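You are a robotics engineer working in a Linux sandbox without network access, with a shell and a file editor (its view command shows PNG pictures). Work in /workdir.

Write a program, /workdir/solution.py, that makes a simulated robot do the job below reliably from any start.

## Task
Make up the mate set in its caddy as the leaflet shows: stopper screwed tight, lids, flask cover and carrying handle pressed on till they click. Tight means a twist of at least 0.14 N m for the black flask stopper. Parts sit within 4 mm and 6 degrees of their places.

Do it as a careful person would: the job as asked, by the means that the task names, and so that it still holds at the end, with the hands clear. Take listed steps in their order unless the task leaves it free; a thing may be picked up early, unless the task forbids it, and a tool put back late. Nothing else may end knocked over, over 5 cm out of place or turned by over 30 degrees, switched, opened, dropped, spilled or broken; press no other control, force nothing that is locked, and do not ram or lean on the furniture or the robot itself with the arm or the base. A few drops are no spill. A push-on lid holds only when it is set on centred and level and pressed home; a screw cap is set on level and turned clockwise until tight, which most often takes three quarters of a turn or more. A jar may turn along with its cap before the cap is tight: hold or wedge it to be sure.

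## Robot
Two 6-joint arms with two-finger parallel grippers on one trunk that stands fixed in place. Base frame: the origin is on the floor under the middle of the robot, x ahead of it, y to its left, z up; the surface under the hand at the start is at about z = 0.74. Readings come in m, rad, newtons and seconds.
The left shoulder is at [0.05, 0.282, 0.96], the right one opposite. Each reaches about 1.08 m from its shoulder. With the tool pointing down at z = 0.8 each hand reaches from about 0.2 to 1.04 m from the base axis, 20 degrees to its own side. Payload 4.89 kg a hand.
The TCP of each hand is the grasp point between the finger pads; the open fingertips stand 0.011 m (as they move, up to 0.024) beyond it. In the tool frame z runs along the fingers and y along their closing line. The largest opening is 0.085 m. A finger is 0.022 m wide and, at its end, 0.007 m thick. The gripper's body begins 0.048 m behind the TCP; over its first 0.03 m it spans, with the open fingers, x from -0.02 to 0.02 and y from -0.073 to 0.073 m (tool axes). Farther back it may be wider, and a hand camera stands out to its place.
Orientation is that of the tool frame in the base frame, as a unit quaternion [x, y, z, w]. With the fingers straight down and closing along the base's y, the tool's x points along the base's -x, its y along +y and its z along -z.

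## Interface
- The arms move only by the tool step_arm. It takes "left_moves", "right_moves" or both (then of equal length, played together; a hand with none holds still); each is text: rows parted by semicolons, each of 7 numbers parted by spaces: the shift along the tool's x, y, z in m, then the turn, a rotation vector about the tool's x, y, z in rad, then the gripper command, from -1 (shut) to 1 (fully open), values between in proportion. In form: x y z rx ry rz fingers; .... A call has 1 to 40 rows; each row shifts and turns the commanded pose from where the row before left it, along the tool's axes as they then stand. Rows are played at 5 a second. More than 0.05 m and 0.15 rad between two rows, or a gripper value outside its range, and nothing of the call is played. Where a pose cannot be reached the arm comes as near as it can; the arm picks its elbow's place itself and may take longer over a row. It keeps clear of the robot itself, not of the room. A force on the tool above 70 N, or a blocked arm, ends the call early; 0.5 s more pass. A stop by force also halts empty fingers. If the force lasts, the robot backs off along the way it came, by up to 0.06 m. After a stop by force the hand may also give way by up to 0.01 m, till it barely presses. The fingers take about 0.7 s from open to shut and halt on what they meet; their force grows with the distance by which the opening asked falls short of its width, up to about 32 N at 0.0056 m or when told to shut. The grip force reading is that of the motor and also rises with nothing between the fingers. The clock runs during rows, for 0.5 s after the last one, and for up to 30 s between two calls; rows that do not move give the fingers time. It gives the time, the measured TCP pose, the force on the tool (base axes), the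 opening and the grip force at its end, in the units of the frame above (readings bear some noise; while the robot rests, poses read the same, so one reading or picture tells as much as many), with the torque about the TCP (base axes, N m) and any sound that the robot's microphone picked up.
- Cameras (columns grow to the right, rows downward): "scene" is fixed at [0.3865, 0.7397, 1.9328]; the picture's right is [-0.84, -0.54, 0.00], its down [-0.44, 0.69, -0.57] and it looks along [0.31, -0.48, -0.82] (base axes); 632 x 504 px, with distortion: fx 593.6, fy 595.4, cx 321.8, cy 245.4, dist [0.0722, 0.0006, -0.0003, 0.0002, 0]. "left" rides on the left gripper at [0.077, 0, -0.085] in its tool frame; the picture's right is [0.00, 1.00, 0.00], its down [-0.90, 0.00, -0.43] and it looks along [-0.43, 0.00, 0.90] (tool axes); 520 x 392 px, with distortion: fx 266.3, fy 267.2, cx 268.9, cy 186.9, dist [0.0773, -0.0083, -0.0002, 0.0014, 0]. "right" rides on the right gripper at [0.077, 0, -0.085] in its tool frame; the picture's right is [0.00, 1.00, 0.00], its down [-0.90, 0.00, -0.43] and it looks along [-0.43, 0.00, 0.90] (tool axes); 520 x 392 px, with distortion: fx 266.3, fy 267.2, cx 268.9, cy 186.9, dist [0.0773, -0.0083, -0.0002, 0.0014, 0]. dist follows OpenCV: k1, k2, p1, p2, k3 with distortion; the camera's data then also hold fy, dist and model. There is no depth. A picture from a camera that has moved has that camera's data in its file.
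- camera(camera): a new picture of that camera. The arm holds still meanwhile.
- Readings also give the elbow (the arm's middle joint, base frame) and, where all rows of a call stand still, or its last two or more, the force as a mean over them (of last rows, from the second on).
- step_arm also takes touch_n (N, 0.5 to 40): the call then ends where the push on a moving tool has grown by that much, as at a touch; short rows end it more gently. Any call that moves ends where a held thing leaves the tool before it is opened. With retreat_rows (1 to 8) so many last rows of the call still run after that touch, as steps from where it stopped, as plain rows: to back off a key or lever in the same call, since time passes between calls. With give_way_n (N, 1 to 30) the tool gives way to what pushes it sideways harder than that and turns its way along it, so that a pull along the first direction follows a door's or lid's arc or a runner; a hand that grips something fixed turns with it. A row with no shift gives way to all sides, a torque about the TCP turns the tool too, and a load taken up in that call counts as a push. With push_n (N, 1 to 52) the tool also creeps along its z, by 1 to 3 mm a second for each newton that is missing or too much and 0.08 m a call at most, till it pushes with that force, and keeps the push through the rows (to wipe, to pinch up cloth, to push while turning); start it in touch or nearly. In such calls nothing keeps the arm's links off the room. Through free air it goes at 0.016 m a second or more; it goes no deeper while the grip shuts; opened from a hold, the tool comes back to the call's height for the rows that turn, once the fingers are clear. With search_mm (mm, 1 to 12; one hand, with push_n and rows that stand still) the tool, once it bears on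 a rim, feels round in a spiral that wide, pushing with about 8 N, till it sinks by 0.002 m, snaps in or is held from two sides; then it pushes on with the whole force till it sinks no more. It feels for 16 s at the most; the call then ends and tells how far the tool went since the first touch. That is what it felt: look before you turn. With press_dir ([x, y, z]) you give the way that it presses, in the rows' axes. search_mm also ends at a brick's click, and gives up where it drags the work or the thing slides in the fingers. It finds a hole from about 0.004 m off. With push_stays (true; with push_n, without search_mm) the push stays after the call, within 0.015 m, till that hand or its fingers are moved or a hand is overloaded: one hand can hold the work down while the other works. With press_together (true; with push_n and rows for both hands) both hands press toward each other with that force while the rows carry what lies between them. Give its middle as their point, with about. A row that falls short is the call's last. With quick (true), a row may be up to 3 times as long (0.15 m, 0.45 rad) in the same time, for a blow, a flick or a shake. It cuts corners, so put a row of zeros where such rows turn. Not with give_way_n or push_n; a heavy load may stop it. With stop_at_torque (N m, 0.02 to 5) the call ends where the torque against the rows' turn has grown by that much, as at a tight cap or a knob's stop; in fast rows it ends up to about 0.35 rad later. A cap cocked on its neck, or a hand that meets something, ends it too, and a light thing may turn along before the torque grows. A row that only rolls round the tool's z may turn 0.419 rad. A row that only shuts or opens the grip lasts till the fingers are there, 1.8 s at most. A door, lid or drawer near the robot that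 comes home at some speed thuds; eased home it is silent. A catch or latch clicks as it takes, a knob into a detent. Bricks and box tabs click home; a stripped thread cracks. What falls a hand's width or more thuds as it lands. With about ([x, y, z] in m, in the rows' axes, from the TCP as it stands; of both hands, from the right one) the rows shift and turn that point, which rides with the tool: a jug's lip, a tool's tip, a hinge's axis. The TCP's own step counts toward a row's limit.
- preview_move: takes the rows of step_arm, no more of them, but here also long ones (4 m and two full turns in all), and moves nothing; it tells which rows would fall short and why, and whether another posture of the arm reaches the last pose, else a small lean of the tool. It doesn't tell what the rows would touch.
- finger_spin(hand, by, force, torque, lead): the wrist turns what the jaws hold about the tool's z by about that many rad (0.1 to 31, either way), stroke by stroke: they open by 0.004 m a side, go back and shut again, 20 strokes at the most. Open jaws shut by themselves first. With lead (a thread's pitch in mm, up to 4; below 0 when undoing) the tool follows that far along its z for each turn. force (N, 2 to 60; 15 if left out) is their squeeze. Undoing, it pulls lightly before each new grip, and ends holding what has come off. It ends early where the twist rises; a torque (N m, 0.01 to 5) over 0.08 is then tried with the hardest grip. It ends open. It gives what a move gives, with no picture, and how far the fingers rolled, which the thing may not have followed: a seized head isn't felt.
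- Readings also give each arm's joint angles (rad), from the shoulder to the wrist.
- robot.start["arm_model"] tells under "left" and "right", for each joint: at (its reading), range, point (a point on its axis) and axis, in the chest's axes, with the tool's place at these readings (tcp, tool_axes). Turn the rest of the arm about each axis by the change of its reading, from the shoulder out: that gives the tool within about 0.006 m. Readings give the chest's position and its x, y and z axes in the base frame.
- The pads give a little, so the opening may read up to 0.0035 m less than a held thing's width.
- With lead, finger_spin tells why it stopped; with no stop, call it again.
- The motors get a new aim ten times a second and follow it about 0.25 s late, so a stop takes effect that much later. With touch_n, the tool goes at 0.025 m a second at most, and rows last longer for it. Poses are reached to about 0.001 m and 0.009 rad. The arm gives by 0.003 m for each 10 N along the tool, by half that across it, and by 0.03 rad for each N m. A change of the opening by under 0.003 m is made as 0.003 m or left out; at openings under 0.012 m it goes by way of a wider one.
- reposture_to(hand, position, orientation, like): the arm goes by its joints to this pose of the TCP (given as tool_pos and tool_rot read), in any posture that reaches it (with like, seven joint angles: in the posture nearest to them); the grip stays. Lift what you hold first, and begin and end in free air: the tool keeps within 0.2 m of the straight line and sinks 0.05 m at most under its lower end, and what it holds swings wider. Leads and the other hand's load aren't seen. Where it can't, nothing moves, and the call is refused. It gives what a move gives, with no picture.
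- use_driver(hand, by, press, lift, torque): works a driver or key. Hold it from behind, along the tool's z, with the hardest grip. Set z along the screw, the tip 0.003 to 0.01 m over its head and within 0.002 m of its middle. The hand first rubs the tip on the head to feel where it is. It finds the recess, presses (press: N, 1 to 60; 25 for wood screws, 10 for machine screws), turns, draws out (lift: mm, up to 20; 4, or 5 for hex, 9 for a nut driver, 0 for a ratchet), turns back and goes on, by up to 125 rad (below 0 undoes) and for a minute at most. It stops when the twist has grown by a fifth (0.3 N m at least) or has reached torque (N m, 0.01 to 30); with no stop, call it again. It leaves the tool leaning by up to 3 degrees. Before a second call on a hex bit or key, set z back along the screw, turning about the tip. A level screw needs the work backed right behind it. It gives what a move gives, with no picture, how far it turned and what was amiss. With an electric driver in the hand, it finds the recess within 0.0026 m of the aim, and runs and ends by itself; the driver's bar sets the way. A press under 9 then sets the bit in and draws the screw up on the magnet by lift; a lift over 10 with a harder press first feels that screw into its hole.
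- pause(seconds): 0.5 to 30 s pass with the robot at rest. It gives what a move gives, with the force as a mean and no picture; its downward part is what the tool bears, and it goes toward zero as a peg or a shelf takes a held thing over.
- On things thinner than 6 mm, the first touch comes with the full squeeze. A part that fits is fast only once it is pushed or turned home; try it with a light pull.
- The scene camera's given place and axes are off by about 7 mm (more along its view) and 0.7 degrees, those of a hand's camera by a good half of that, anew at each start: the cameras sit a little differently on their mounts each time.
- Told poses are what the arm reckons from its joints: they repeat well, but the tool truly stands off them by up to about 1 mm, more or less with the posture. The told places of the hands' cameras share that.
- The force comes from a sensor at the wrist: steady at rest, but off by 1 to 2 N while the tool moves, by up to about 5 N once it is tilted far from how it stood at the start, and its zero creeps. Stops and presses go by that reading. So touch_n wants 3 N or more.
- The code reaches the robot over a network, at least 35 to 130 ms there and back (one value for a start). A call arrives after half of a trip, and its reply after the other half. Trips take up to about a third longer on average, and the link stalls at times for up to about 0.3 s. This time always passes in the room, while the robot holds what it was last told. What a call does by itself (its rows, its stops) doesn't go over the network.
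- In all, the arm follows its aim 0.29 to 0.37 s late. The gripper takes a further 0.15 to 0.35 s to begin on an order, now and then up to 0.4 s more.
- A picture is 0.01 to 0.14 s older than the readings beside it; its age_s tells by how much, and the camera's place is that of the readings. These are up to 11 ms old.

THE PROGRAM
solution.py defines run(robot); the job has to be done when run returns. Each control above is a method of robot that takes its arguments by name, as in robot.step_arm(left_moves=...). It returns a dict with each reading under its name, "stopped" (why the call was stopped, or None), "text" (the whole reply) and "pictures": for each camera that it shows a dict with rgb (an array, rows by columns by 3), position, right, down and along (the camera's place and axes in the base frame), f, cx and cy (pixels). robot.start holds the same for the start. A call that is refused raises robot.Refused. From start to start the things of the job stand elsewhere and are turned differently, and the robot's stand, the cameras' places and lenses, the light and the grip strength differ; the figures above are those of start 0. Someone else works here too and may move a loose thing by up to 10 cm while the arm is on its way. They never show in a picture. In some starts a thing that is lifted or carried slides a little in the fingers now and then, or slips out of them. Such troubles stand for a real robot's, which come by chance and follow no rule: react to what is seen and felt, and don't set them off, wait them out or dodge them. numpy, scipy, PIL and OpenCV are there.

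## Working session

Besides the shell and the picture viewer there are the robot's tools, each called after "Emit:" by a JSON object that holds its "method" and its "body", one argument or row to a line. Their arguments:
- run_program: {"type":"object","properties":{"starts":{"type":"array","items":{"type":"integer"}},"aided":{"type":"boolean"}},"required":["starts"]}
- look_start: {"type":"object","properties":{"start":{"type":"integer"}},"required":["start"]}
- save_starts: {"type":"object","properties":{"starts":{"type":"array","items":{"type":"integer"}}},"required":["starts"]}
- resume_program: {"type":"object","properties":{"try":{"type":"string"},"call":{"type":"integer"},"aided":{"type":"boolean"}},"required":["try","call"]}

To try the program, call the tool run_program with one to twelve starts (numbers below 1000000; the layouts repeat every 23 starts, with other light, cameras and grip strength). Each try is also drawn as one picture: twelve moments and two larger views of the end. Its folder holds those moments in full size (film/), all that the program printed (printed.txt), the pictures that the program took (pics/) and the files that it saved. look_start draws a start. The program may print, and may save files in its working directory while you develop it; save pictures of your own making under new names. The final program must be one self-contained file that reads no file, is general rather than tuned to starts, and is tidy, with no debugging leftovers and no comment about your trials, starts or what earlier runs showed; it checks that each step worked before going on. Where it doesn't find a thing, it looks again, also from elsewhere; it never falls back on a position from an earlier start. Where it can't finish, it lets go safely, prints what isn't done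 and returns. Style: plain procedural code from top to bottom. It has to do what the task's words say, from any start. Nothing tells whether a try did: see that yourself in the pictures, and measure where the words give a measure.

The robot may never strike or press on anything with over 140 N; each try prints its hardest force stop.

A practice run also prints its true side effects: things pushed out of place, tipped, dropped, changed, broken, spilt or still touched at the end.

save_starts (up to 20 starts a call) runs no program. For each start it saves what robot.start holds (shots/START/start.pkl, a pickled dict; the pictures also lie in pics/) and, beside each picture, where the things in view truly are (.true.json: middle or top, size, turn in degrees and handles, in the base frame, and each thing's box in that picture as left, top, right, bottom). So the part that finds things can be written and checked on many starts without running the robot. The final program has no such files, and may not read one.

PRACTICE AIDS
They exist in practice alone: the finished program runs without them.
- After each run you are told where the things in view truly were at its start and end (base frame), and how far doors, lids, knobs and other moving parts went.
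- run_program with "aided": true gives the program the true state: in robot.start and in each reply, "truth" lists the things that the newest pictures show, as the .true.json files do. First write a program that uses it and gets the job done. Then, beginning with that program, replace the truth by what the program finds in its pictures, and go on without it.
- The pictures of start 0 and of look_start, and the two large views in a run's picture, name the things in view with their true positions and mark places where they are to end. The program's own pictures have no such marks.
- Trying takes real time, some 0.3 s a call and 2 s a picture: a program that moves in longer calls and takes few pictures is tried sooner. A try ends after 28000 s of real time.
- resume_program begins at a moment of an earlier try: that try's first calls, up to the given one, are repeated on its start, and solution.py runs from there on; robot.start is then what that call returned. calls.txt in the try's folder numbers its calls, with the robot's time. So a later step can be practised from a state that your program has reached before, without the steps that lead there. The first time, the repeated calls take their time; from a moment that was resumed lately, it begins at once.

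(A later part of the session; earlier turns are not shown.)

```bash
cd /workdir/dev; cat p8_plan.py p7_track.py
```

```text
# ---------------------------------------------------------------- choosing grips

STANDOFF = 0.07     # the hand comes to a grip, and leaves it, from this far back along its fingers
LIFT = 0.06         # and lifts a thing off, and lowers it, from this high up
WAY_IN = [(0, STANDOFF * k) for k in (0, 0.25, 0.55, 1)] + [(up, STANDOFF) for up in (0.025, 0.05, 0.08, 0.12)]
ENDWISE = pose(Z * 0.038) @ turn(X * np.pi / 2)
ACROSS = pose(Z * 0.033) @ turn(X * np.pi / 2)
ROUND_BAR = [pose(Z * 0.204) @ turn(X * a) @ pose(-Z * 0.204) for a in (-1.57, -1.2, -0.8, 0.8, 1.2, 1.57)]
GRIPS = {   # width; height on the axis that the pads hold, its distance from their tips and from their middle (mm); cost; axes
    'flask': [(55.2, 112, 16, 0, 0), (55.2, 85, 12, 0, 0.2), (55.2, 100, 6, 0, 0.5), (55.2, 50, 8, 0, 0.9)],
    'mate': [(56.4, 68, 16, 0, 0), (56.4, 70, 6, 4, 0.3), (55.2, 45, 8, 0, 0.6)],
    'stopper': [(40, 22, 6, 0, 0), (40, 21, 4, 5, 0.2), (40, 22, 10, 0, 0.3), (40, 17, 4, -4, 0.6)],
    'cover': [(55.2, 24, 15, 0, 0), (55.2, 26, 6, 4, 0.3), (55.2, 14, 5, 4, 0.8)],
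    'straw': [(6.6, 132, 14, 0, 0), (6.6, 128, 3, -7, 0.5), (6.6, 78, 3, 0, 0.6), (6.6, 70, 1, 8, 0.9)],
    'brush': [(11.6, 105, 14, 0, 0), (11.6, 112, 3, -7, 0.5), (11.6, 95, 4, 0, 0.6), (11.6, 80, 1, 8, 0.9)],
    'handle': [(19.8, 204, 13, 0, 0), (19.8, 204, 7, 0, 0.3), *[(19.8, 204, 6, 0, 1, site) for site in ROUND_BAR],
               *[(7.8, 204, 4, 0, 2 + abs(x) * 10, pose(X * x) @ site) for x in (-0.11, -0.07, 0.07, 0.11) for site in ROUND_BAR[::5]]],
    'caddy': [(9, 36, 12, 0, 0, flat(0, 0.0355 * s, 0, yaw)) for s in BOTH for yaw in (0, np.pi)],
    **dict.fromkeys(('green tin', 'red tin'), [(55.2, 56, 13, 0, 0), (55.2, 56, 6, 4, 0.3), (55.2, 40, 8, 0, 0.6),
                                               (55.2, 22, 5, 0, 0.9), (76, 10, 6, 0, 2.5, ENDWISE)]),
    **dict.fromkeys(('green lid', 'red lid'), [(56.8, 22, 14, 0, 0), (56.8, 24, 6, 4, 0.3), (56.8, 12, 5, 4, 0.8)]),
    **dict.fromkeys(DIVIDERS, [(68.6, 56, 12, 0, 0), (68.6, 57, 4, 5, 0.3), (68.6, 62, 1, -10, 0.6), (68.6, 30, 1, 10, 0.9),
                               (6, 54, 14, 0, 0.7, turn(Z * np.pi / 2)), (66, 8, 1, -10, 0.9, ACROSS)]),
    **dict.fromkeys(POURERS, [(17.6, 19, 6.5, 0, 0), (17.6, 18, 4, 6, 0.2), (48.8, 9.5, 4, 0, 0.8)])}

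failed_grips = []


def grips_for(name, steepest):
    """Tool poses in a thing's axes, each with the width there and a cost, the cheapest first.

    Grips that cost 2 or more serve only to shift a thing. A kind of grip that has gone wrong twice costs more, and
    after that it is left out.
    """
    grips = []
    for (width, height, depth, aside, cost, *site), degrees in itertools.product(GRIPS[name], range(-150, 151, 5)):
        pitch, balls = np.radians(degrees), gripper_balls(width * MM)
        pads = pose([-np.sign(pitch) * aside * MM, 0, depth * MM - fingertip(width * MM)])
        G = (site[0] if site else STILL) @ facing(Z * height * MM, 0, pitch) @ pads
        if angle(G[:3, 2], -Z) < np.radians(steepest + 1) and (cost < 1 or abs(degrees) <= 40) and (cost < 2 or steepest > 90):
            alike = sum(known == name and np.linalg.norm(G[:3, 3] - H[:3, 3]) < 0.012 and abs(G[2, 2] - H[2, 2]) < 0.1
                        for known, H in failed_grips)
            if alike < 3 and (distance(MODELS[name], apply(G, balls[:, :3])) - balls[:, 3]).min() > -0.0012:
                grips.append((G, width * MM, cost + abs(pitch) + 0.1 * (pitch > 0) + max(alike - 1, 0)))
    return sorted(grips, key=lambda grip: grip[2])


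def twins(name, T):
    """The poses in which a thing looks the same as at T."""
    m = MODELS[name]
    flips = [STILL] + [pose(m['centre']) @ turn(X * np.pi) @ pose(-m['centre'])] * (m['kind'] == 'plate')
    return np.array([T @ F @ turn(Z * a) for F in flips for a in circle({'round': 96, 'caddy': 1}.get(m['kind'], 2))])


def ease_of(q):
    """How far the joints are from their limits."""
    return np.minimum(np.minimum(q - LOWEST, HIGHEST - q).min(-1), 0.5) - 0.05 * np.abs(q[..., 5])


def least_room(hand, tools, shifts, width, things):
    """For each tool pose, the least room at those shifts (up, and back along the fingers) from it that the arm reaches."""
    if not len(tools):
        return np.zeros(0)
    poses = np.concatenate([pose(Z * up) @ tools @ pose(-Z * back) for up, back in shifts])
    room = np.where(reaches(hand, poses), clearance(hand, poses, width, None, things), 0.04)
    return room.reshape(len(shifts), -1).min(0)


def best_stance(hand, name, T, G, width):
    """How the hand best stands at grip G of a thing at T: its merit, the room it has, its pose and its opening."""
    tools = twins(name, T) @ G
    tools = tools[reaches(hand, tools) & reaches(hand, tools @ pose(-Z * STANDOFF)) & reaches(hand, pose(Z * LIFT) @ tools)]
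    tools = tools[::len(tools) // 25 + 1]
    others = {known: U for known, U in world.items() if known != name and not (name == 'caddy' and known in packed)}
    best, shut = (-1, -1, None, None), np.full(len(tools), 0.04)
    for shifts in ([(0, 0)], [(0.03, 0), (0.07, 0)], [(0.05, 0), (0.1, 0), (0.13, 0), (0.17, 0)]):
        shut = np.minimum(shut, least_room(hand, tools, shifts, width, others))
        tools, shut = tools[shut > 0], shut[shut > 0]
    for spare in (0.024, 0.014, 0.007) if len(tools) else ():
        opening = min(width + spare, WIDEST)
        room = least_room(hand, tools, WAY_IN, opening, {**others, name: T})
        merit = np.minimum(room, 0.01) + 0.5 * np.minimum(shut, 0.01) + 0.004 * ease_of(joints(hand, tools))
        k = merit.argmax()
        if merit[k] > best[0]:
            best = (merit[k], min(room[k], shut[k]), tools[k], opening)
        if best[1] > 0.008:
            break
    return best


def plan_move(name, start, goals, steepest, useful=lambda goal: True):
    """The best way to take a thing at start and leave it at the first useful goal that can be served; or None."""
    grips = grips_for(name, steepest)
    taking = functools.lru_cache(None)(lambda k, hand: best_stance(hand, name, start, *grips[k][:2]))
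    for goal in goals:
        best = None
        for (k, (G, width, cost)), hand in itertools.product(enumerate(grips), HANDS):
            if best and best['merit'] > 0.012 - 0.006 * cost:
                break
            take = taking(k, hand)
            leave = best_stance(hand, name, goal, G, width) if take[1] > 0.001 else take
            merit = min(take[0], leave[0]) + 0.1 * max(take[0], leave[0]) - 0.006 * cost
            if min(take[1], leave[1]) > 0.001 and (not best or merit > best['merit']):
                best = dict(merit=merit, hand=hand, name=name, width=width, take=inverse(start) @ take[2], opening=take[3],
                            grip=G, goal=goal)
                best.update(leave=leave[2] @ inverse(G), parting=leave[3], room=(take[1], leave[1]))  # DEV
        if best and useful(goal):
            return best


def caddy_places(now):
    """Poses for the caddy at which the hands reach their parts' places; with room round it and off the edge at first."""
    m, places = MODELS['caddy'], []
    others = {name: T for name, T in world.items() if name not in ['table', 'caddy', *packed]}
    for x, y, k in np.ndindex(9, 31, 10):
        T = flat(table_edge() + 0.07 + 0.01 * x, 0.01 * y - 0.12, world['table'][2, 3], (k // 5 - 0.5) * np.pi + (k % 5 - 2) * 0.15)
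        points = apply(T, m['edges'][::5, :3])
        far = max(np.linalg.norm(apply(T, [-X * end, X * end])[:, :2] - arms[hand]['base'][:2], axis=1).max()
                  for hand, end in zip(HANDS, (0.102, 0.07)))
        if points[:, 0].min() > table_edge() + 0.02 and far < 0.9:
            cost = 3 * max(far - 0.86, 0) - min(T[0, 3], 0.74) + 0.01 * abs(k % 5 - 2) + 0.004 * abs(difference(now, T)[5])
            places.append((cost, T, points))
    gaps = gap_to_things(np.array([points for _, _, points in places]), np.zeros(len(places[0][2])), others)
    merits = [np.minimum(gap, 0.03) * 4 - cost for gap, (cost, _, _) in zip(gaps, places)]
    return [places[k][1] for k in np.argsort(merits)[::-1] if gaps[k] > 0.008][:8]


def free_poses(name, R, near, count):
    """Poses in which a thing, turned by R, rests on level ground within easy reach and with room round it; the best first."""
    m, places = MODELS[name], table_grid(0.015)
    right, left = sorted(world.get(board, STILL)[1, 3] for board in FIXTURES[:2])
    places = places[(places[:, 0] > table_edge() + 0.06) & (places[:, 0] < 0.95) & (places[:, 1] > right - 0.06) & (places[:, 1] < left + 0.1)]
    poses = settle(m, R, m['centre'], places)
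    points = m['hull'][::len(m['hull']) // 60 + 1] @ R[:3, :3].T + poses[:, None, :3, 3]
    body = points if name != 'handle' else patch_of(m)[::9] @ R[:3, :3].T + poses[:, None, :3, 3]
    under = ground(np.concatenate([body + compass(a) * (0.008 + 0.022 * (name == 'handle')) for a in circle(4)], 1))
    others = {known: T for known, T in world.items() if known not in (name, 'table')}
    marks = np.vstack([apply(T, MODELS[known]['hull']) for known, T in others.items()])
    marks = marks[marks[:, 2] > ground(marks) + 0.003]
    room = cKDTree(marks[:, :2]).query(points[..., :2])[0].min(1)
    out = np.min([np.linalg.norm(places[:, :2] - arm['base'][:2], axis=1) for arm in arms.values()], axis=0)
    merit = np.minimum(room, 0.06) - 0.04 * np.linalg.norm((places - near)[:, :2], axis=1) - np.maximum(out - 0.83, 0)
    merit[(np.ptp(under, axis=1) > 0) | (room < 0.01) | (points[..., 0].min(1) < table_edge() + 0.02)] = -np.inf
    found = []
    while len(found) < count and np.isfinite(merit.max()):
        found.append(poses[merit.argmax()])
        merit[np.linalg.norm(places - places[merit.argmax()], axis=1) < 0.06] = -np.inf
    return found


def resting_poses(name, now):
    """Poses in which a thing can be left: upright, or else lying, best with its top towards the robot; at need from 0.012 m up."""
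    if name == 'caddy':
        return caddy_places(now)
    poses = [] if name in ('handle', *SLENDER) else free_poses(name, STILL, now[:3, 3], 6)
    for a in (0, -0.7, 0.7, -1.57, 1.57, -2.4, 2.4, np.pi):
        R = turn(Z * (a - np.pi / 2)) @ turn(X * np.pi / 2) if name == 'handle' else turn(Z * a) @ turn(-Y * np.pi / 2)
        poses += free_poses(name, R, now[:3, 3], 6 if name == 'handle' else 4)
    return poses + [pose(Z * 0.012) @ T for T in poses if T[2, 2] < 0.5]


def plan_aside(name):
    return plan_move(name, world[name], resting_poses(name, world[name]), 150)


def plan_direct(name, start):
    """The move that takes a part from start straight to its place; or None."""
    goals = caddy_places(start) if name == 'caddy' else [seat_of(name)]
    for steepest in [45 if name == 'caddy' else STEPS[name][4]] + [90] * (name in RACKS):
        plan = plan_move(name, start, goals, steepest)
        if plan:
            return dict(plan, direct=True)


def plan_fetch(name):
    """The move that takes a part to its place, or else one that leaves it handier: best so that the next move gets on."""
    start = world[name]
    plan = plan_direct(name, start)
    if plan:
        return plan
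    goals = resting_poses(name, start)
    upright = [T for T in goals if T[2, 2] > 0.5]

    def handy(T):
        return T[2, 2] > 0.5 or headroom(name, T).min() < 0.005 and (plan_move(name, T, upright, 90) or plan_direct(name, T))

    return plan_move(name, start, goals, 150, handy) or plan_move(name, start, goals, 150)


def plan_clearing(name, planner):
    """A move that takes away a loose thing which keeps the planner from finding a move for a part; or None."""
    hull, lifted = apply(world[name], MODELS[name]['hull']), {}
    loose = [known for known in LOOSE[1:] if known in world and known != name and known not in packed]
    loose.sort(key=lambda known: distance(MODELS[known], apply(inverse(world[known]), hull)).min() + 0.15 * (known in RACKS))
    for known in loose:
        lifted[known] = world.pop(known)
        if planner(name):
            world.update(lifted)
            return plan_aside(known)
    world.update(lifted)


def boxed_in():
    """The parts that the hands could no longer fetch once those before them stand in the caddy."""
    before, found = dict(world), []
    for name in STEPS:
        if name in world and STEPS[name][0] in world:
            found += [] if name in RACKS or plan_fetch(name) else [name]
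            world[name] = seat_of(name)
    world.update(before)
    return found


def plan_screwing():
    """Which hand holds the flask, its pose, and the poses through which the other hand can turn the stopper."""
    flask, best = world['flask'], (0, None, None, None)
    tops = np.array([facing(flask[:3, 3] + Z * (0.147 + fingertip(0.04)), yaw) for yaw in circle(24)])
    others = {name: T for name, T in world.items() if name not in ('flask', 'stopper')}
    for helper in HANDS:
        worker = other(helper)
        turns = tops[np.argsort(-arms[worker]['side'] * joints(worker, tops)[:, 5])]
        free, balls = clearance(worker, turns, 0.056, None, others) > 0.008, arm_balls(worker, turns, 0.056, None)
        grips = [facing(Z * height, 0, lean) for height in (0.093, 0.1) for lean in (1.4, 1.3)]
        for tool in np.concatenate([twins('flask', flask)[::4] @ G for G in grips]) if free.any() else ():
            room = clearance(helper, tool @ np.array([pose(-Z * STANDOFF * k) for k in (0, 0.3, 0.6, 1.2)]), 0.075, None, world).min()
            if room > 0.003:
                apart = gap_to_arm(*balls, helper, tool, 0.055)
                clear = np.flatnonzero(free & (apart > 0.018))
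                stroke = max(np.split(clear, np.flatnonzero(np.diff(clear) > 1) + 1), key=len)[1:16]
                merit = min(room, 0.008) + 0.0005 * len(stroke) + 0.004 * ease_of(joints(helper, tool)) + 0.3 * np.median(apart)
                if len(stroke) > 4 and merit > best[0]:
                    best = (merit, helper, tool, turns[stroke])
    if not best[1]:
        raise Trouble('there is no way to hold the flask and turn its stopper')
    return best[1:]


# ---------------------------------------------------------------- keeping track of the room

SURVEYS = [   # for the left hand: x, y, yaw, lean and opening
    [(0.72, 0.33, 0, 0, 0.085), (0.84, 0.33, 0, 0.2, 0.085), (0.80, 0.42, 1.4, 0, 0.06), (0.78, 0.30, -1.57, 0, 0.03),
     (0.72, 0.05, -1.3, 0.1, 0.085), (0.78, 0.20, 2.4, 0, 0.085)],
    [(0.62, 0.45, 0.5, 0, 0.085), (0.80, 0.55, 0.5, 0.2, 0.085), (0.88, 0.40, -0.5, 0.3, 0.06), (0.88, 0.15, 0.6, 0.2, 0.03),
     (0.80, 0.05, -0.3, 0.2, 0.085), (0.64, 0.10, 0, 0, 0.085), (0.70, 0.30, -2.2, 0, 0.085)]]
RACKS = {'divider 1': ('left board', 10, -75), 'divider 2': ('left board', 55, -75), 'divider 3': ('left board', 100, -75),
         'straw': ('left board', 110, 20), 'brush': ('left board', 110, 80), 'handle': ('right board', 0, -100)}
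FIXTURES = ('left board', 'right board', 'leaflet')
LOOSE = ('caddy', 'handle', *DIVIDERS, 'straw', 'brush', 'flask', 'mate', 'green tin', 'red tin', 'green lid', 'red lid',
         'stopper', *POURERS, 'cover')
RESTING = np.array([0.006, 0.006, 0.0005, 0.02, 0.02, 0.05])
STANDING = np.array([0.006, 0.006, 0.0003, 0.0007, 0.0007, 0.05])
FIRM = np.array([0.0004, 0.0002, 0.0004, 0.003, 0.004, 0.003])
SLID = np.array([0.0002, 0.0002, 0.002, 0.003, 0.003, 0.003])
SWUNG = np.array([0.004, 0.0002, 0.002, 0.003, 0.06, 0.003])
WATCHED = np.array([0.003, 0.002, 0.003, 0.04, 0.04, 0.02])
NEAR, FAR = (3, 2, 2), (12, 8, 5, 3, 2)     # how many pixels off an edge is looked for, round by round
OWN_LOOK = [   # what may have become of a load: its slide along the fingers (mm), its play, the spans, and a handicap
    (0, FIRM, NEAR, 0), (2.5, SLID, NEAR, 0.14), (5, SLID, NEAR, 0.14), (8, SLID, NEAR, 0.14), (11, SLID, FAR, 0.16),
    (0, SWUNG, NEAR, 0.28), (0, SWUNG, FAR, 0.29), (6, SWUNG, FAR, 0.36)]
OTHERS_LOOK = [(0, WATCHED, NEAR, 0), (0, WATCHED, FAR, 0.03), (4, WATCHED, NEAR, 0.05), (8, WATCHED, FAR, 0.08)]

packed = {}     # name: what it is packed on, and its place there
done = set()    # the parts that are home and fast, and the caddy once it stands at its working place


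def look(robot, hand):
    """Takes a picture with a hand's camera, whose place also tells the tool's pose more finely than the readings."""
    arm = arms[hand]
    view = arm['view'] = make_view(hand, robot.camera(camera=hand)['pictures'][hand])
    arm['offset'] = 0.7 * arm['offset'] + 0.3 * (view['tool'][:3, 3] - arm['told'][:3, 3])
    arm['at'] = view['tool']
    return view


def park(robot, hand):
    """Takes a hand out of the other's way; with a load it stays over the table."""
    goal = facing([table_edge() + 0.11 if arms[hand]['held'] else 0.5, 0.5 * arms[hand]['side'], 1.1], 0)
    while arms[hand]['held'] and goal[2, 3] < 1.25 and clearance(hand, goal[None], arms[hand]['width'], load_of(hand))[0] < 0.02:
        goal[2, 3] += 0.03
    if np.linalg.norm(arms[hand]['at'][:3, 3] - goal[:3, 3]) > 0.02:
        travel(robot, hand, goal)


def survey(robot, number):
    """Pictures of the whole table from each hand that is free."""
    views = []
    for hand in HANDS:
        if not arms[hand]['held']:
            park(robot, other(hand))
            for x, y, yaw, lean, width in SURVEYS[number % 2]:
                goal = facing([x, 0.06 + y * arms[hand]['side'], 1.09], yaw * arms[hand]['side'], lean)
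                if clearance(hand, goal[None], WIDEST)[0] > 0.01:
                    arms[hand]['grip'] = 2 * width / WIDEST - 1
                    travel(robot, hand, goal)
                    views.append(look(robot, hand))
    return views


def calibrate(views):
    """Corrects the camera mounts and the poses of all things together."""
    poses = {name: levelled(name, T) if name in LOOSE else T for name, T in world.items() if name in LOOSE + FIXTURES[:2]}
    priors = {name: (T, play_of(name, T)) for name, T in poses.items()}
    world.update(fit(views, priors, (5, 3, 2, 2), HANDS))


def play_of(name, T):
    """How far a thing that rests at that pose may be off."""
    return STANDING if name in packed or abs(T[2, 2]) > 1 - 1e-9 else RESTING


def levelled(name, T):
    """The pose, made exact if the thing is packed or seems to stand or lie on level ground."""
    m = MODELS[name]
    if name in packed:
        seat = world[packed[name][0]] @ packed[name][1]
        return pose(np.r_[T[:2, 3], seat[2, 3]], seat[:3, :3]) if m['kind'] == 'round' else seat
    up = unit(T[2, :3] * (np.abs(T[2, :3]) > 0.12))
    level = T @ pose(m['centre']) @ swing(up, T[2, :3]) @ pose(-m['centre'])
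    points = apply(level, m['hull'])
    under = ground(points[points[:, 2] < points[:, 2].min() + 0.006])
    gap = points[:, 2].min() - under[0]
    return pose(-Z * gap) @ level if abs(up[2]) in (0, 1) and np.ptp(under) == 0 and abs(gap) < 0.006 else T


def usual_poses(name):
    """Where a thing would be in its rack, and in its seat."""
    places = [(RACKS[name][0], (*RACKS[name][1:], 0))] if name in RACKS else []
    places += [STEPS[name][:2]] if name in STEPS and done else []
    return [world[host] @ pose(np.array(at) * MM) for host, at in places if host in world]


def missing():
    return [name for name in FIXTURES + LOOSE if name not in world and name not in [arm['held'] for arm in arms.values()]]


def find_missing(views, names):
    for name in missing():
        if name in names and search(name, views, usual_poses(name)) and name in LOOSE:
            world[name] = levelled(name, world[name])


def find_table(views):
    """Finds the table's edges, starting from the boards on it. What stands at its ends goes with it."""
    guesses = [world[board][:3, 3] - [0.213, 0.3125 * side, 0.011] for board, side in zip(FIXTURES, BOTH) if board in world]
    if guesses:
        T = pose([*np.mean(guesses, axis=0)[:2], world['table'][2, 3]])
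        T = fit(views, {'table': (T, np.array([0.02, 0.02] + [1e-5] * 4))}, (18, 10, 5, 3))['table']
        world['table'] = world['tub and wall'] = world['chain'] = T


def learn_room(robot):
    """The first survey: finds the cameras' mounts and everything on the table."""
    world['table'] = world['unseen'] = pose([0.6, 0, 0.74])
    for hand in HANDS:
        glide(robot, hand, raised(hand, arms[hand]['at'], 1.09))
    views = []
    for number in range(2):
        views += survey(robot, number)
        for hand in HANDS if number == 0 else ():
            find_mount(hand, [view for view in views if view['hand'] == hand][1:4])
        unseen = world.pop('unseen')
        for names in (FIXTURES + ('caddy',), FIXTURES + LOOSE):
            find_missing(views, names)
            calibrate(views)
        find_table(views)
        dev_report(views)  # DEV
        if not missing():
            return
        world['unseen'] = unseen
    del world['unseen']


def move_in_mind(name, T):
    """Notes a new pose of a thing, and with it that of everything that is packed on it."""
    change, world[name] = T @ inverse(world[name]), T
    for part in [part for part in packed if packed[part][0] == name]:
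        move_in_mind(part, change @ world[part])


def fitted(name, views, T, play, spans, pivot=None):
    """The verdict on the pose near T that the views show, with that pose."""
    T = fit(views, {name: (T, play)}, spans, pivot=pivot)[name]
    verdict = judge(views, name, T)
    return dict(verdict, pose=T, merit=verdict['edges'] + verdict['weakest'])


def borne_out(verdict):
    """Enough for a thing that is expected at that very place, even in shade."""
    return verdict['count'] > 7 and verdict['edges'] > 0.4 and verdict['edges'] + verdict['colour'] > 0.88


def confirm(name, views):
    """Corrects a thing's pose from the views; tells whether it is still there. A far fit must beat a near one clearly."""
    T = levelled(name, world[name])
    near, far = (fitted(name, views, T, play_of(name, T), spans) for spans in (NEAR, FAR))
    best = far if far['merit'] > near['merit'] + 0.15 else near
    dev_verdict('far' if best is far else 'near', name, T, best['pose'], best)  # DEV
    if borne_out(best):
        move_in_mind(name, best['pose'])
    return borne_out(best)


def expect(name, views):
    if not confirm(name, views):
        raise Trouble('the %s is not where it should be' % name)


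def confirm_load(hand, views):
    """Makes sure of the held thing, and corrects its pose in the fingers if it has slid or swung there."""
    arm, tool = arms[hand], arms[hand]['at']
    name, cases = arm['held'], OWN_LOOK if views[0]['hand'] == hand else OTHERS_LOOK
    trials = [fitted(name, views, tool @ pose(Z * slide * MM) @ arm['hold'], play, spans, tool) for slide, play, spans, _ in cases]
    k = np.argmax([trial['merit'] - case[3] for trial, case in zip(trials, cases)])
    dev_verdict('load%d' % k, name, tool @ arm['hold'], trials[k]['pose'], trials[k], tool)  # DEV
    if not borne_out(trials[k]):
        raise Trouble('the %s does not sit in the fingers as it was taken' % name)
    if cases[k][1] is not FIRM:
        arm['hold'] = inverse(tool) @ trials[k]['pose']
    dev_held(hand, tool @ arm['hold'])  # DEV
    for view in views:
        view['loads'][name] = tool @ arm['hold']


def look_again(robot, number):
    """A new survey after a mishap: what is no longer where it was is looked for."""
    views = survey(robot, number)
    for name in [name for name in FIXTURES[:2] + LOOSE if name in world]:
        near = best_views(views, apply(world[name], MODELS[name]['centre']), 4)
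        if name in packed:
            verdict, laden = judge(near, name, world[name]), name in [host for host, _ in packed.values()]
            dev_verdict('packed', name, world[name], world[name], verdict)  # DEV
            gone = verdict['edges'] < 0.37 if name in SLENDER else verdict['edges'] < 0.25 and verdict['colour'] < 0.4
            if verdict['count'] > 40 and gone and not laden:
                del packed[name], world[name]
                done.discard(name)
        elif near and not confirm(name, near):
            before = {part: world.pop(part) for part in [name] + (list(packed) if name == 'caddy' else [])}
            if name in FIXTURES + ('caddy',):
                now = world[name] if search(name, views) else before[name]
                world.update(before)
                move_in_mind(name, now)
    find_missing(views, FIXTURES + LOOSE)
    dev_report(views)  # DEV


def look_round(robot, hand, name, T):
    """Pictures of a thing at that pose from up to three sides."""
    m, views = MODELS[name], []
    middle, others = apply(T, m['centre']), {known: U for known, U in world.items() if known != name}
    tools = np.array([facing(middle, yaw, lean) @ pose(-Z * (back + m['reach']))
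                      for yaw in circle(12) for lean in (0, 0.35, 0.7, 1.05) for back in (0.09, 0.2)])
    set_fingers(robot, hand, WIDEST)
    tools = tools[clearance(hand, tools, WIDEST) > 0.025]
    shares = np.array([in_sight(taken_from(arms[hand]['view'], U), apply(T, m['hull'][::4]), others).mean() for U in tools])
    rays = (tools @ CAMERA)[:, :3, 3] - middle
    merits = shares ** 3 * rays[:, 2] / dot(rays, rays) ** 1.5
    rays /= np.linalg.norm(rays, axis=1, keepdims=True)
    while len(views) < 3 and merits.any():
        k = merits.argmax()
        if route(hand, tools[k]):
            travel(robot, hand, tools[k])
            views.append(look(robot, hand))
            merits *= np.minimum(np.linalg.norm(rays - rays[k], axis=1), 0.8)
        merits[k] = 0
    if not views:
        raise Trouble('there is no way to look at the %s' % name)
    return views


def inspect(robot, name):
    """Looks closely at a thing, to tell how it stands or lies."""
    m, T = MODELS[name], world[name]
    hand = min(HANDS, key=lambda hand: np.linalg.norm(arms[hand]['base'] - apply(T, m['centre'])))
    park(robot, other(hand))
    views = look_round(robot, hand, name, T)
    poses = [T] + rough_poses(name, views, apply(T, patch_of(m).mean(0)))[:18]
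    if not adopt_best(name, findings(name, views, poses, (9, 6, 3, 2, 2))):
        del world[name]
        raise Trouble('the %s is not where it should be' % name)
    world[name] = levelled(name, world[name])
    dev_verdict('inspect', name, T, world[name], judge(views, name, world[name]))  # DEV
    dev_rest(name)  # DEV
```

```bash
cd /workdir/dev; cat p4_arm.py p6_find.py
```

```text
# ---------------------------------------------------------------- the arms: what they reach and what they would touch

UPPER_ARM, FOREARM, SIDESTEP, WRIST, HAND = 0.425, 0.392, 0.134, 0.1, 0.242
LOWEST = np.array([-2.9, -1.6, 0.22, -1.1, 0.45, -2.92])
HIGHEST = np.array([2.9, 1.9, 2.7, 4.7, 2.7, 2.92])
WIDEST = 0.085
CAMERA = pose([0.077, 0, -0.085]) @ turn(-Y * 0.445) @ turn(Z * np.pi / 2)
HANDS = ('left', 'right')

arms = {}       # hand: its pose, opening, forces, camera mount and what it holds
world = {}      # name: pose of every thing that is known to rest somewhere


def other(hand):
    return HANDS[hand == 'left']


def dot(a, b):
    return (a * b).sum(-1)


def facing(at, yaw, lean=0.0):
    """The tool pose with the fingers down, leaning the way that the camera looks."""
    return pose(at) @ turn(Z * yaw) @ turn(Y * (np.pi - lean))


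def arm_plane(bearing):
    ahead = np.stack([np.cos(bearing), np.sin(bearing), np.zeros_like(bearing)], -1)
    return ahead, np.cross(Z, ahead)


def joints(hand, poses):
    """The joint angles for a stack of tool poses."""
    side, along = arms[hand]['side'], poses[..., :3, 2]
    wrist = poses[..., :3, 3] - along * HAND - arms[hand]['base']
    out = np.maximum(np.hypot(wrist[..., 0], wrist[..., 1]), SIDESTEP)
    bearing = np.arctan2(wrist[..., 1], wrist[..., 0]) + side * np.arcsin(SIDESTEP / out)
    ahead, left = arm_plane(bearing)
    link = np.cross(along, left)
    link /= np.linalg.norm(link, axis=-1, keepdims=True) + 1e-12
    u, v = dot(wrist - link * WRIST, ahead), (wrist - link * WRIST)[..., 2]
    elbow = np.arccos(np.clip((u * u + v * v - UPPER_ARM ** 2 - FOREARM ** 2) / (2 * UPPER_ARM * FOREARM), -1, 1))
    shoulder = np.arctan2(u, v) - np.arctan2(FOREARM * np.sin(elbow), UPPER_ARM + FOREARM * np.cos(elbow))
    pitch = shoulder + elbow + np.arctan2(link[..., 2], dot(link, ahead))
    yaw = np.arccos(np.clip(-side * dot(along, left), -1, 1))
    roll = -side * np.arctan2(dot(poses[..., :3, 1], link), -dot(poses[..., :3, 0], link))
    return np.stack([-side * bearing, shoulder, elbow, pitch, yaw, roll], -1)


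def reaches(hand, poses):
    """Whether the arm takes those poses within its joints' ranges, with its wrist clear of the robot's body."""
    q = joints(hand, poses)
    out = UPPER_ARM * np.sin(q[..., 1]) + FOREARM * np.sin(q[..., 1] + q[..., 2])
    return ((q > LOWEST) & (q < HIGHEST)).all(-1) & (out > 0.215)


def skeleton(hand, q):
    """For a stack of joint angles: the corners of the arm from the shoulder to the wrist, and the tool poses."""
    side, base = arms[hand]['side'], arms[hand]['base']
    ahead, left = arm_plane(-side * q[:, 0])
    shoulder, elbow, pitch, yaw, roll = (q[:, k, None] for k in range(1, 6))
    inward = -side * left * SIDESTEP
    bend = base + UPPER_ARM * (np.sin(shoulder) * ahead + np.cos(shoulder) * Z)
    end = bend + FOREARM * (np.sin(shoulder + elbow) * ahead + np.cos(shoulder + elbow) * Z)
    link = np.cos(pitch - shoulder - elbow) * ahead + np.sin(pitch - shoulder - elbow) * Z
    wrist = end + inward + link * WRIST
    along = np.sin(yaw) * np.cross(left, link) - side * np.cos(yaw) * left
    x = -np.cos(roll) * link + side * np.sin(roll) * np.cross(along, link)
    poses = np.tile(np.eye(4), (len(q), 1, 1))
    poses[:, :3] = np.stack([x, np.cross(along, x), along, wrist + along * HAND], -1)
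    corners = [base + inward, bend + inward, bend, end, end + inward * 0.05, end + inward - link * 0.025, wrist,
               wrist - along * 0.025, wrist + along * 0.09]
    return np.stack(corners, 1), poses


def fingertip(width):
    """How far the fingertips stand beyond the TCP."""
    return np.sqrt(0.0575 ** 2 - (width / 2 - 0.0057) ** 2) - 0.033


def gripper_balls(width):
    """Balls (x, y, z, radius) that cover the gripper and its camera."""
    tip, half = fingertip(width) / MM, width / 2 / MM
    finger = [(x, half + 3.5, tip - z, 3.5) for x in (-7.5, -2.5, 2.5, 7.5) for z in (3.5, 9, 15)]
    finger += [(x, half + y, tip, 0) for x in (-11, 11) for y in (0, 7)]
    finger += [(x, half + 7, tip - z, 7) for x in (-6, 6) for z in (16, 24, 32, 40)]
    for x in (-9, 9):
        finger += [(x, half + y, tip - 49, 12) for y in (9, 20)]
        finger += [(x, 13 + (half - 5.5) * k, -77 + (tip + 33) * k, 11) for k in (0.3, 0.65)]
        finger += [(x, 62 + (half - 37) * k, -88 + (tip + 37) * k, 14) for k in (0, 0.35, 0.7)]
    finger += [(x, 24, -84, 21) for x in (-12, 12)]
    body = [(0, 0, -z, 43) for z in (106, 125, 145)] + [(83, 0, -97, 26), (52, 0, -118, 20), (-46, 0, -128, 28)]
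    return np.vstack([finger, np.array(finger) * [1, -1, 1, 1], body]) * MM


def arm_balls(hand, poses, width, load):
    """Middles (pose, ball, 3) and radii of the balls that cover an arm, its gripper and the points of its load."""
    corners = skeleton(hand, joints(hand, poses))[0]
    links = [corners[:, k, None] + (corners[:, k + 1] - corners[:, k])[:, None] * np.linspace(0, 1, count)[:, None]
             for k, count in enumerate((8, 3, 13, 1, 6, 5, 1, 5))]
    balls = gripper_balls(width)
    if load is not None:
        balls = np.vstack([balls, np.c_[load, np.zeros(len(load))]])
    middles = np.concatenate(links + [balls[:, :3] @ poses[:, :3, :3].transpose(0, 2, 1) + poses[:, None, :3, 3]], 1)
    return middles, np.r_[np.full(11, 0.07), np.full(14, 0.065), np.full(17, 0.042), balls[:, 3]]


def load_of(hand):
    """Points on what the hand holds, in the tool's axes."""
    arm = arms[hand]
    return apply(arm['hold'], MODELS[arm['held']]['hull'][::3]) if arm['held'] else None


def gap_to_things(middles, radii, things):
    """The least distance, up to 0.04 m, of each set of balls from the things (name: pose)."""
    points, sizes = middles.reshape(-1, 3), np.tile(radii, len(middles))
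    gaps = np.full(len(points), 0.04)
    for name, T in things.items():
        m = MODELS[name]
        low, high = apply(T, m['hull']).min(0) - 0.04, apply(T, m['hull']).max(0) + 0.04
        near = np.flatnonzero((points[:, 2] - sizes < high[2]) & (points[:, 1] + sizes > low[1]))
        near = near[((points[near] + sizes[near, None] > low) & (points[near] - sizes[near, None] < high)).all(1)]
        if len(near):
            gaps[near] = np.minimum(gaps[near], distance(m, apply(inverse(T), points[near])) - sizes[near])
    return gaps.reshape(len(middles), -1).min(1)


def gap_to_arm(middles, radii, hand, at, width):
    """The least distance, up to 0.06 m, of each set of balls from an arm whose tool stands at that pose."""
    gaps = np.full(len(middles), 0.06)
    theirs, sizes = arm_balls(hand, at[None], width, load_of(hand))
    for middle, size in zip(theirs[0], sizes):
        if size > 0.006 and np.abs(middles[..., 1] - middle[1]).min() < 0.2:
            gaps = np.minimum(gaps, (np.linalg.norm(middles - middle, axis=2) - radii - size).min(1))
    return gaps


def clearance(hand, poses, width, load=None, things=None):
    """The least distance of the arm from the things, or from the room and the other arm; -1 where it cannot reach."""
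    gaps = np.full(len(poses), -1.0)
    within = np.flatnonzero(reaches(hand, poses))
    if len(within):
        middles, radii = arm_balls(hand, poses[within], width, load)
        gaps[within] = gap_to_things(middles, radii, world if things is None else things)
        if things is None:
            partner = arms[other(hand)]
            apart = gap_to_arm(middles, radii, other(hand), partner['at'], partner['width'])
            gaps[within] = np.minimum(gaps[within], apart - 0.01)
    return gaps


# ---------------------------------------------------------------- moving

def note_readings(reply, hands):
    for hand in hands:
        arm = arms[hand]
        arm['told'] = pose(reply[hand + '_tool_pos'], Rotation.from_quat(reply[hand + '_tool_rot']).as_matrix())
        arm['at'] = pose(arm['offset']) @ arm['told']
        arm['width'] = min(reply[hand + '_gripper_width'], WIDEST)
        arm['force'], arm['twist'] = np.array(reply[hand + '_force']), reply[hand + '_moment'][2]
        arm['clicked'] = arm['clicked'] or any(sound in str(reply.get('heard')) for sound in ('snap', 'click'))
    return reply


def play(robot, hand, steps, **options):
    """Plays steps (shift and turn in the tool's axes) with the fingers as they were last told.

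    Where the arm followed, its pose is reckoned from the steps, so that the noise of the readings does not add up.
    """
    arm = arms[hand]
    for first in range(0, len(steps), 40):
        rows, aim = steps[first:first + 40], functools.reduce(np.matmul, map(nudge, steps[first:first + 40]), arm['at'])
        text = '; '.join(' '.join('%.6f' % v for v in [*row, arm['grip']]) for row in rows)
        reply = note_readings(robot.step_arm(**{hand + '_moves': text}, **options), [hand])
        if arm['held'] and (arm['width'] < 0.003 or 'left the tool' in str(reply['stopped'])):
            raise Trouble('the %s slipped out of the fingers' % arm['held'])
        if reply['stopped']:
            break
        if 'push_n' not in options and (np.abs(difference(aim, arm['at'])) < [0.002] * 3 + [0.02] * 3).all():
            arm['at'] = aim
    return reply


def steps_along(poses):
    return [difference(A, B) for A, B in zip(poses, poses[1:])]


def straight(A, B, step=0.04):
    """Poses on the straight way from A to B."""
    six = difference(A, B)
    count = int(max(np.linalg.norm(six[:3]) / step, np.linalg.norm(six[3:]) / 0.12)) + 1
    return np.array([A @ nudge(six * k) for k in np.linspace(0, 1, count + 1)])


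def sweep(hand, A, B, step):
    """Poses on the way from A to B on which every joint turns evenly."""
    first, last = joints(hand, np.array([A, B]))
    for count in range(1, 200):
        poses = skeleton(hand, np.linspace(first, last, count + 1))[1]
        shifts = np.linalg.norm(np.diff(poses[:, :3, 3], axis=0), axis=1)
        turns = np.arccos(np.clip(((poses[1:, :3, :3] * poses[:-1, :3, :3]).sum((1, 2)) - 1) / 2, -1, 1))
        if shifts.max() < step and turns.max() < step * 3:
            break
    return poses


def raised(hand, T, height):
    """The pose straight above T, drawn in towards the shoulder where the arm is too short for that."""
    T = pose(Z * max(height - T[2, 3], 0)) @ T
    inward = unit((arms[hand]['base'] - T[:3, 3]) * [1, 1, 0])
    for _ in range(30):
        if joints(hand, T)[2] < LOWEST[2]:
            T = pose(inward * 0.01) @ T
    return T


def route(hand, goal, margin=0.02):
    """The corners of the lowest free way to the goal: up, across and down; and whether it is narrow. Or None.

    An empty hand that has far to go passes over the tallest of the loose things, wherever they may stand by now.
    """
    start, width, load = arms[hand]['at'], arms[hand]['width'], load_of(hand)
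    ends = np.minimum(clearance(hand, np.array([start, goal]), width, load) - 0.002, margin)
    aloft = 0.94 if load is None and np.linalg.norm((goal - start)[:2, 3]) > 0.05 else 0
    for needed in (margin, 0.008, 0):
        for height in np.arange(max(min(start[2, 3], goal[2, 3]), aloft), 1.3, 0.03):
            up, down = raised(hand, start, height), raised(hand, goal, height)
            legs = (straight(start, up, 0.01), sweep(hand, up, down, 0.02), straight(down, goal, 0.01))
            if all(clearance(hand, legs[k], width, load).min() >= least
                   for k, least in ((1, needed), (0, min(ends[0], needed)), (2, min(ends[1], needed)))):
                return start, up, down, goal, min(needed, *ends) < 0.008


def travel(robot, hand, goal):
    """Goes to the goal round everything that is known."""
    corners = route(hand, goal)
    if not corners:
        raise Trouble('there is no free way for the %s hand' % hand)
    start, up, down, goal, narrow = corners
    step = 0.035 if arms[hand]['held'] else 0.047
    rise, rests = (0.02, 2) if narrow else (step, 1)
    way = np.concatenate([straight(start, up, rise), [up] * rests, sweep(hand, up, down, step), [down] * rests,
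                          straight(down, goal, rise), [goal]])
    reply = play(robot, hand, steps_along(way))
    if reply['stopped'] or np.linalg.norm(arms[hand]['at'][:3, 3] - goal[:3, 3]) > 0.01:
        raise Trouble('the %s hand did not arrive: %s' % (hand, reply['stopped']))


def glide(robot, hand, goal, step=0.03, **options):
    """Goes straight to the goal; tells why it stopped short, if it did."""
    return play(robot, hand, steps_along(straight(arms[hand]['at'], goal, step)), **options)['stopped']


def set_fingers(robot, hand, width):
    arms[hand]['grip'] = float(np.clip(2 * width / WIDEST - 1, -1, 1))
    play(robot, hand, [np.zeros(6)] * 2)


# ---------------------------------------------------------------- finding things

def skin_marks(view, m, T, things):
    """The visible skin points of a model in the room, their colours, and how squarely the camera sees them."""
    points = apply(T, m['skin'])
    rays = camera_of(view)[:3, 3] - points
    square = dot(m['normals'] @ T[:3, :3].T, rays) / np.linalg.norm(rays, axis=1) - 0.15
    front = np.flatnonzero(square > 0)
    front = front[in_sight(view, points[front], things)]
    return points[front], m['colours'][front], square[front]


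def suits(view, points, colours):
    chart, spots = shades(view), np.rint(pixels(view, apply(inverse(camera_of(view)), points))).astype(int)
    match = chart[np.clip(spots[..., 1], 0, chart.shape[0] - 1), np.clip(spots[..., 0], 0, chart.shape[1] - 1), colours] / 255
    return np.where(colours == COLOURS.index('steel'), 0.45 + 0.4 * match, match)


def judge(views, name, T):
    """How well the pictures bear out a thing at that pose.

    Gives the number of its edge points in sight, the share of them that lie on an edge, the share of its skin that
    has the right colour, and the evidence of both together.
    """
    m, edges, matches, weights, ways = MODELS[name], [[]], [[]], [[]], [np.zeros((0, 2))]
    for view in views:
        things = {**world, **view['loads'], name: T}
        _, spots, normals = edge_marks(view, m, T, things)
        apart = np.unique(spots // 3 @ [1, 1000], return_index=True)[1]
        camera, spots, normals = camera_of(view), spots[apart], normals[apart]
        blur = np.clip(0.25 / np.linalg.norm(apply(T, m['centre']) - camera[:3, 3]), 0.9, 1.6) + 0.5 * (m['kind'] == 'board')
        offsets, clear = nearest_edges(view, spots, normals, 2 if blur < 1.2 else 3)
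        edges.append(clear * np.exp(-0.5 * (offsets / blur) ** 2))
        ways.append(normals @ camera[:2, :2].T)
        points, colours, square = skin_marks(view, m, T, things)
        matches.append(suits(view, points, colours))
        weights.append(square)
    edges, matches, weights, ways = map(np.concatenate, (edges, matches, weights, ways))
    facing_each = (ways @ np.array([compass(a)[:2] for a in circle(12) / 2]).T) ** 4
    return dict(count=len(edges), edges=edges.sum() / (len(edges) + 1), colour=(matches @ weights + 1) / (weights.sum() + 2),
                weakest=((edges @ facing_each + 0.5) / (facing_each.sum(0) + 1)).min(),
                evidence=(edges - 0.35).sum() + 1.5 * (matches - 0.5) @ weights)


def table_edge():
    return world['table'][0, 3]


def ground(points):
    """The height of the table or of the board on it under each point."""
    heights = np.full(points.shape[:-1], world['table'][2, 3])
    for name in ('left board', 'right board'):
        if name in world:
            local = apply(inverse(world[name]), points)
            heights[(np.abs(local[..., :2]) < MODELS[name]['halves'][0, :2]).all(-1)] = world[name][2, 3]
    return heights


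def settle(m, R, point, places):
    """Poses of a model, turned by R, that rest on the ground with that point of the model over each of the places."""
    hull = (m['hull'] - point) @ R[:3, :3].T
    feet = hull[hull[:, 2] < hull[:, 2].min() + 0.012]
    feet = np.vstack([feet[::len(feet) // 40 + 1], feet[feet[:, 2].argmin()]])
    poses = np.tile(R, (len(places), 1, 1))
    poses[:, :3, 3] = places - R[:3, :3] @ point
    poses[:, 2, 3] += (ground(places[:, None] + feet) - places[:, None, 2] - feet[:, 2]).max(1)
    return poses


def attitudes(m):
    """The ways in which a thing of this kind may stand or lie."""
    def around(count, tilt, span=2 * np.pi):
        return [turn(Z * (a - np.pi) * span / 2 / np.pi) @ turn(tilt) for a in circle(count)]

    if m['kind'] == 'board':
        return around(18, Z * 0, np.pi / 2)
    if m['kind'] == 'leaflet':
        return around(12, Y * 0.52, np.pi / 3)
    if m['kind'] == 'caddy':
        return around(48, Z * 0)
    if m['kind'] == 'plate':
        return around(14, Y * np.pi / 2, np.pi) + around(12, Z * 0, np.pi)
    if m['kind'] == 'arch':
        return around(60, X * np.pi / 2)
    lying = around(int(np.clip(m['reach'] / 0.0025, 12, 36)), Y * np.pi / 2)
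    if m['size'] < 0.01:
        return lying
    return [np.eye(4), turn(X * np.pi)] + around(5, Y * 0.33) + (around(8, Y * 1.05) if m['reach'] < 0.04 else []) + lying


def likely_places(name, views, count):
    """Places on the table at which several views show a patch of the thing's colour."""
    m, places = MODELS[name], table_grid(0.006)
    if m['kind'] == 'leaflet':
        return [np.array([1.16, y, ground(places[:1])[0] + 0.1]) for y in np.arange(-0.3, 0.45, 0.1)]
    places[:, 2] = ground(places) + min(m['size'], 0.025)
    votes, voters = np.zeros((2, len(places)))
    for view in views:
        camera = camera_of(view)
        size = m['size'] * view['focus'][0] / (camera[2, 3] - world['table'][2, 3])
        chart = shades(view)[..., COLOURS.index(m['colour'])] / 255
        inner, outer = (cv2.blur(chart, (int(size * k) | 1,) * 2) for k in (1.4, 4))
        backdrop = cv2.blur(shades(view)[..., :2].sum(2) / 255, (int(size * 4) | 1,) * 2)
        spots = pixels(view, apply(inverse(camera), places))
        seen = in_frame(view, spots) & (value_at(shades(view)[..., 0], spots) > 0)
        votes += seen * value_at((inner - 0.8 * outer) * (0.25 + backdrop), spots)
        voters += seen
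    votes /= voters + 1
    for known, T in world.items():
        if known not in (name, 'table') and MODELS[known].get('kind') != 'board':
            which = np.flatnonzero(votes > 0.02)
            votes[which[distance(MODELS[known], apply(inverse(T), places[which])) < 0.01]] = 0
    found = []
    while len(found) < count and votes.max() > 0.02:
        peak = place = places[votes.argmax()]
        for _ in range(4):
            weights = (np.linalg.norm(places - place, axis=1) < 0.8 * min(m['reach'], 0.15)) * (votes > 0.4 * votes.max())
            place = weights @ places / weights.sum()
        found.append(place)
        for spent in (peak, place):
            votes[np.linalg.norm(places - spent, axis=1) < max(0.04, 0.7 * m['reach'])] = 0
    return found


def best_views(views, point, count):
    """The views that show that point, the nearest first."""
    showing = [view for view in views if in_sight(view, point[None] + Z * 0.02, {})[0]]
    return sorted(showing, key=lambda view: np.linalg.norm(camera_of(view)[:3, 3] - point))[:count]


def patch_of(m):
    """The skin points that have a model's main colour."""
    return m['skin'][m['colours'] == COLOURS.index(m['colour'])]


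def rough_poses(name, views, place):
    """Tries the thing in every attitude round a place; returns the best pose for each attitude, the best first."""
    m = MODELS[name]
    patch = patch_of(m)
    anchor = patch.mean(0)
    span = np.clip(0.5 * np.linalg.norm(patch - anchor, axis=1).max(), 0.02, 0.06)
    ticks = np.linspace(-span, span, 2 * int(np.clip(span / 0.0039, 4, 9)) + 1)
    places = place + np.stack(np.meshgrid(ticks, ticks, 0), -1).reshape(-1, 3)
    trials = []
    for R in attitudes(m):
        poses = settle(m, R, anchor, places)
        if m['kind'] == 'board':
            poses[:, 2, 3] = world['table'][2, 3] + 0.011
        T, scores = poses[len(poses) // 2], np.zeros(len(poses))
        shifts = poses[:, None, :3, 3] - T[:3, 3]
        for view in views:
            points, _, normals = edge_marks(view, m, T, {name: T})
            skip = len(points) // 50 + 1
            spots = pixels(view, apply(inverse(camera_of(view)), points[::skip] + shifts))
            blur = 2 + (span > 0.05) + 2 * (np.linalg.norm(camera_of(view)[:3, 3] - place) < 0.3)
            scores += (ridge_support(view, spots, normals[::skip], int(blur)) - 0.25).sum(1) * skip
            points, colours, square = skin_marks(view, m, T, {name: T})
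            skip = len(points) // 40 + 1
            scores += (suits(view, points[::skip] + shifts, colours[::skip]) - 0.5) @ square[::skip] * skip
        trials.append((scores.max(), poses[scores.argmax()]))
    return [T for _, T in sorted(trials, key=lambda trial: -trial[0])]


def headroom(name, T):
    """How far each point of a thing stands over the ground."""
    points = apply(T, MODELS[name]['hull'])
    return points[:, 2] - ground(points)


def refine(name, views, T, spans):
    """The pose near T that suits the views best without sinking into the ground."""
    if MODELS[name]['kind'] in ('board', 'caddy', 'leaflet'):
        return fit(views, {name: (T, FLAT)}, spans)[name]
    T = fit(views, {name: (T, FREE)}, spans)[name]
    for _ in range(2):
        depth = world['table'][2, 3] - apply(T, MODELS[name]['hull'])[:, 2].min()
        depth = max(depth, -np.percentile(headroom(name, T), 3))
        if depth > 0.001:
            T = fit(views, {name: (pose(Z * depth) @ T, FREE * [1, 1, 0.001, 1, 1, 1])}, (3, 2))[name]
    return T


def convincing(verdict):
    return verdict['count'] > 12 and verdict['edges'] > 0.4 and verdict['weakest'] > 0.23 and verdict['colour'] > 0.45


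def plausible(name, T):
    """Whether a thing could rest there: on something, and not deep in anything."""
    m = MODELS[name]
    if m['kind'] == 'board':
        return True
    points, lowest = apply(T, m['hull']), np.percentile(headroom(name, T), 1)
    gaps = {known: distance(MODELS[known], apply(inverse(U), points)) for known, U in world.items()
            if known != name and 'kind' in MODELS[known]}
    touches = min([lowest] + [gap.min() for gap in gaps.values()]) < 0.006
    if name in ('stopper', *POURERS):
        gaps.pop(STEPS[name][0], None)
    return lowest > -0.006 and touches and not any(
        (gap < -0.002).mean() > 0.4 or (m['size'] > 0.01 and np.median(gap) < 0.001) for gap in gaps.values())


def findings(name, views, poses, spans):
    """Those of the poses that hold up when they are refined, each with its evidence and the verdict on it."""
    found = []
    for T in poses:
        T = refine(name, views, T, spans)
        verdict = judge(views, name, T)
        if convincing(verdict) and plausible(name, T):
            found.append(dict(verdict, evidence=verdict['evidence'] / len(views), pose=T))
    return found


def adopt_best(name, found):
    if found:
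        world[name] = max(found, key=lambda finding: finding['evidence'])['pose']
    return bool(found)


def search(name, views, guesses=()):
    """Looks for a thing in the views, first at the guesses and then everywhere. Notes its pose if it is found."""
    m, found = MODELS[name], []
    for guess in guesses:
        near = best_views(views, apply(guess, m['centre']), 4)
        found += findings(name, near, [guess], (5, 3, 2, 2)) if near else []
    for place in [] if found else likely_places(name, views, 5):
        near, spans = best_views(views, place, 4), (9, 6, 3, 2) if m['reach'] > 0.1 else (5, 3, 2, 2)
        found += findings(name, near, rough_poses(name, near, place)[:4], spans) if near else []
        if any(finding['weakest'] > 0.6 for finding in found):
            break
    return adopt_best(name, found)
```

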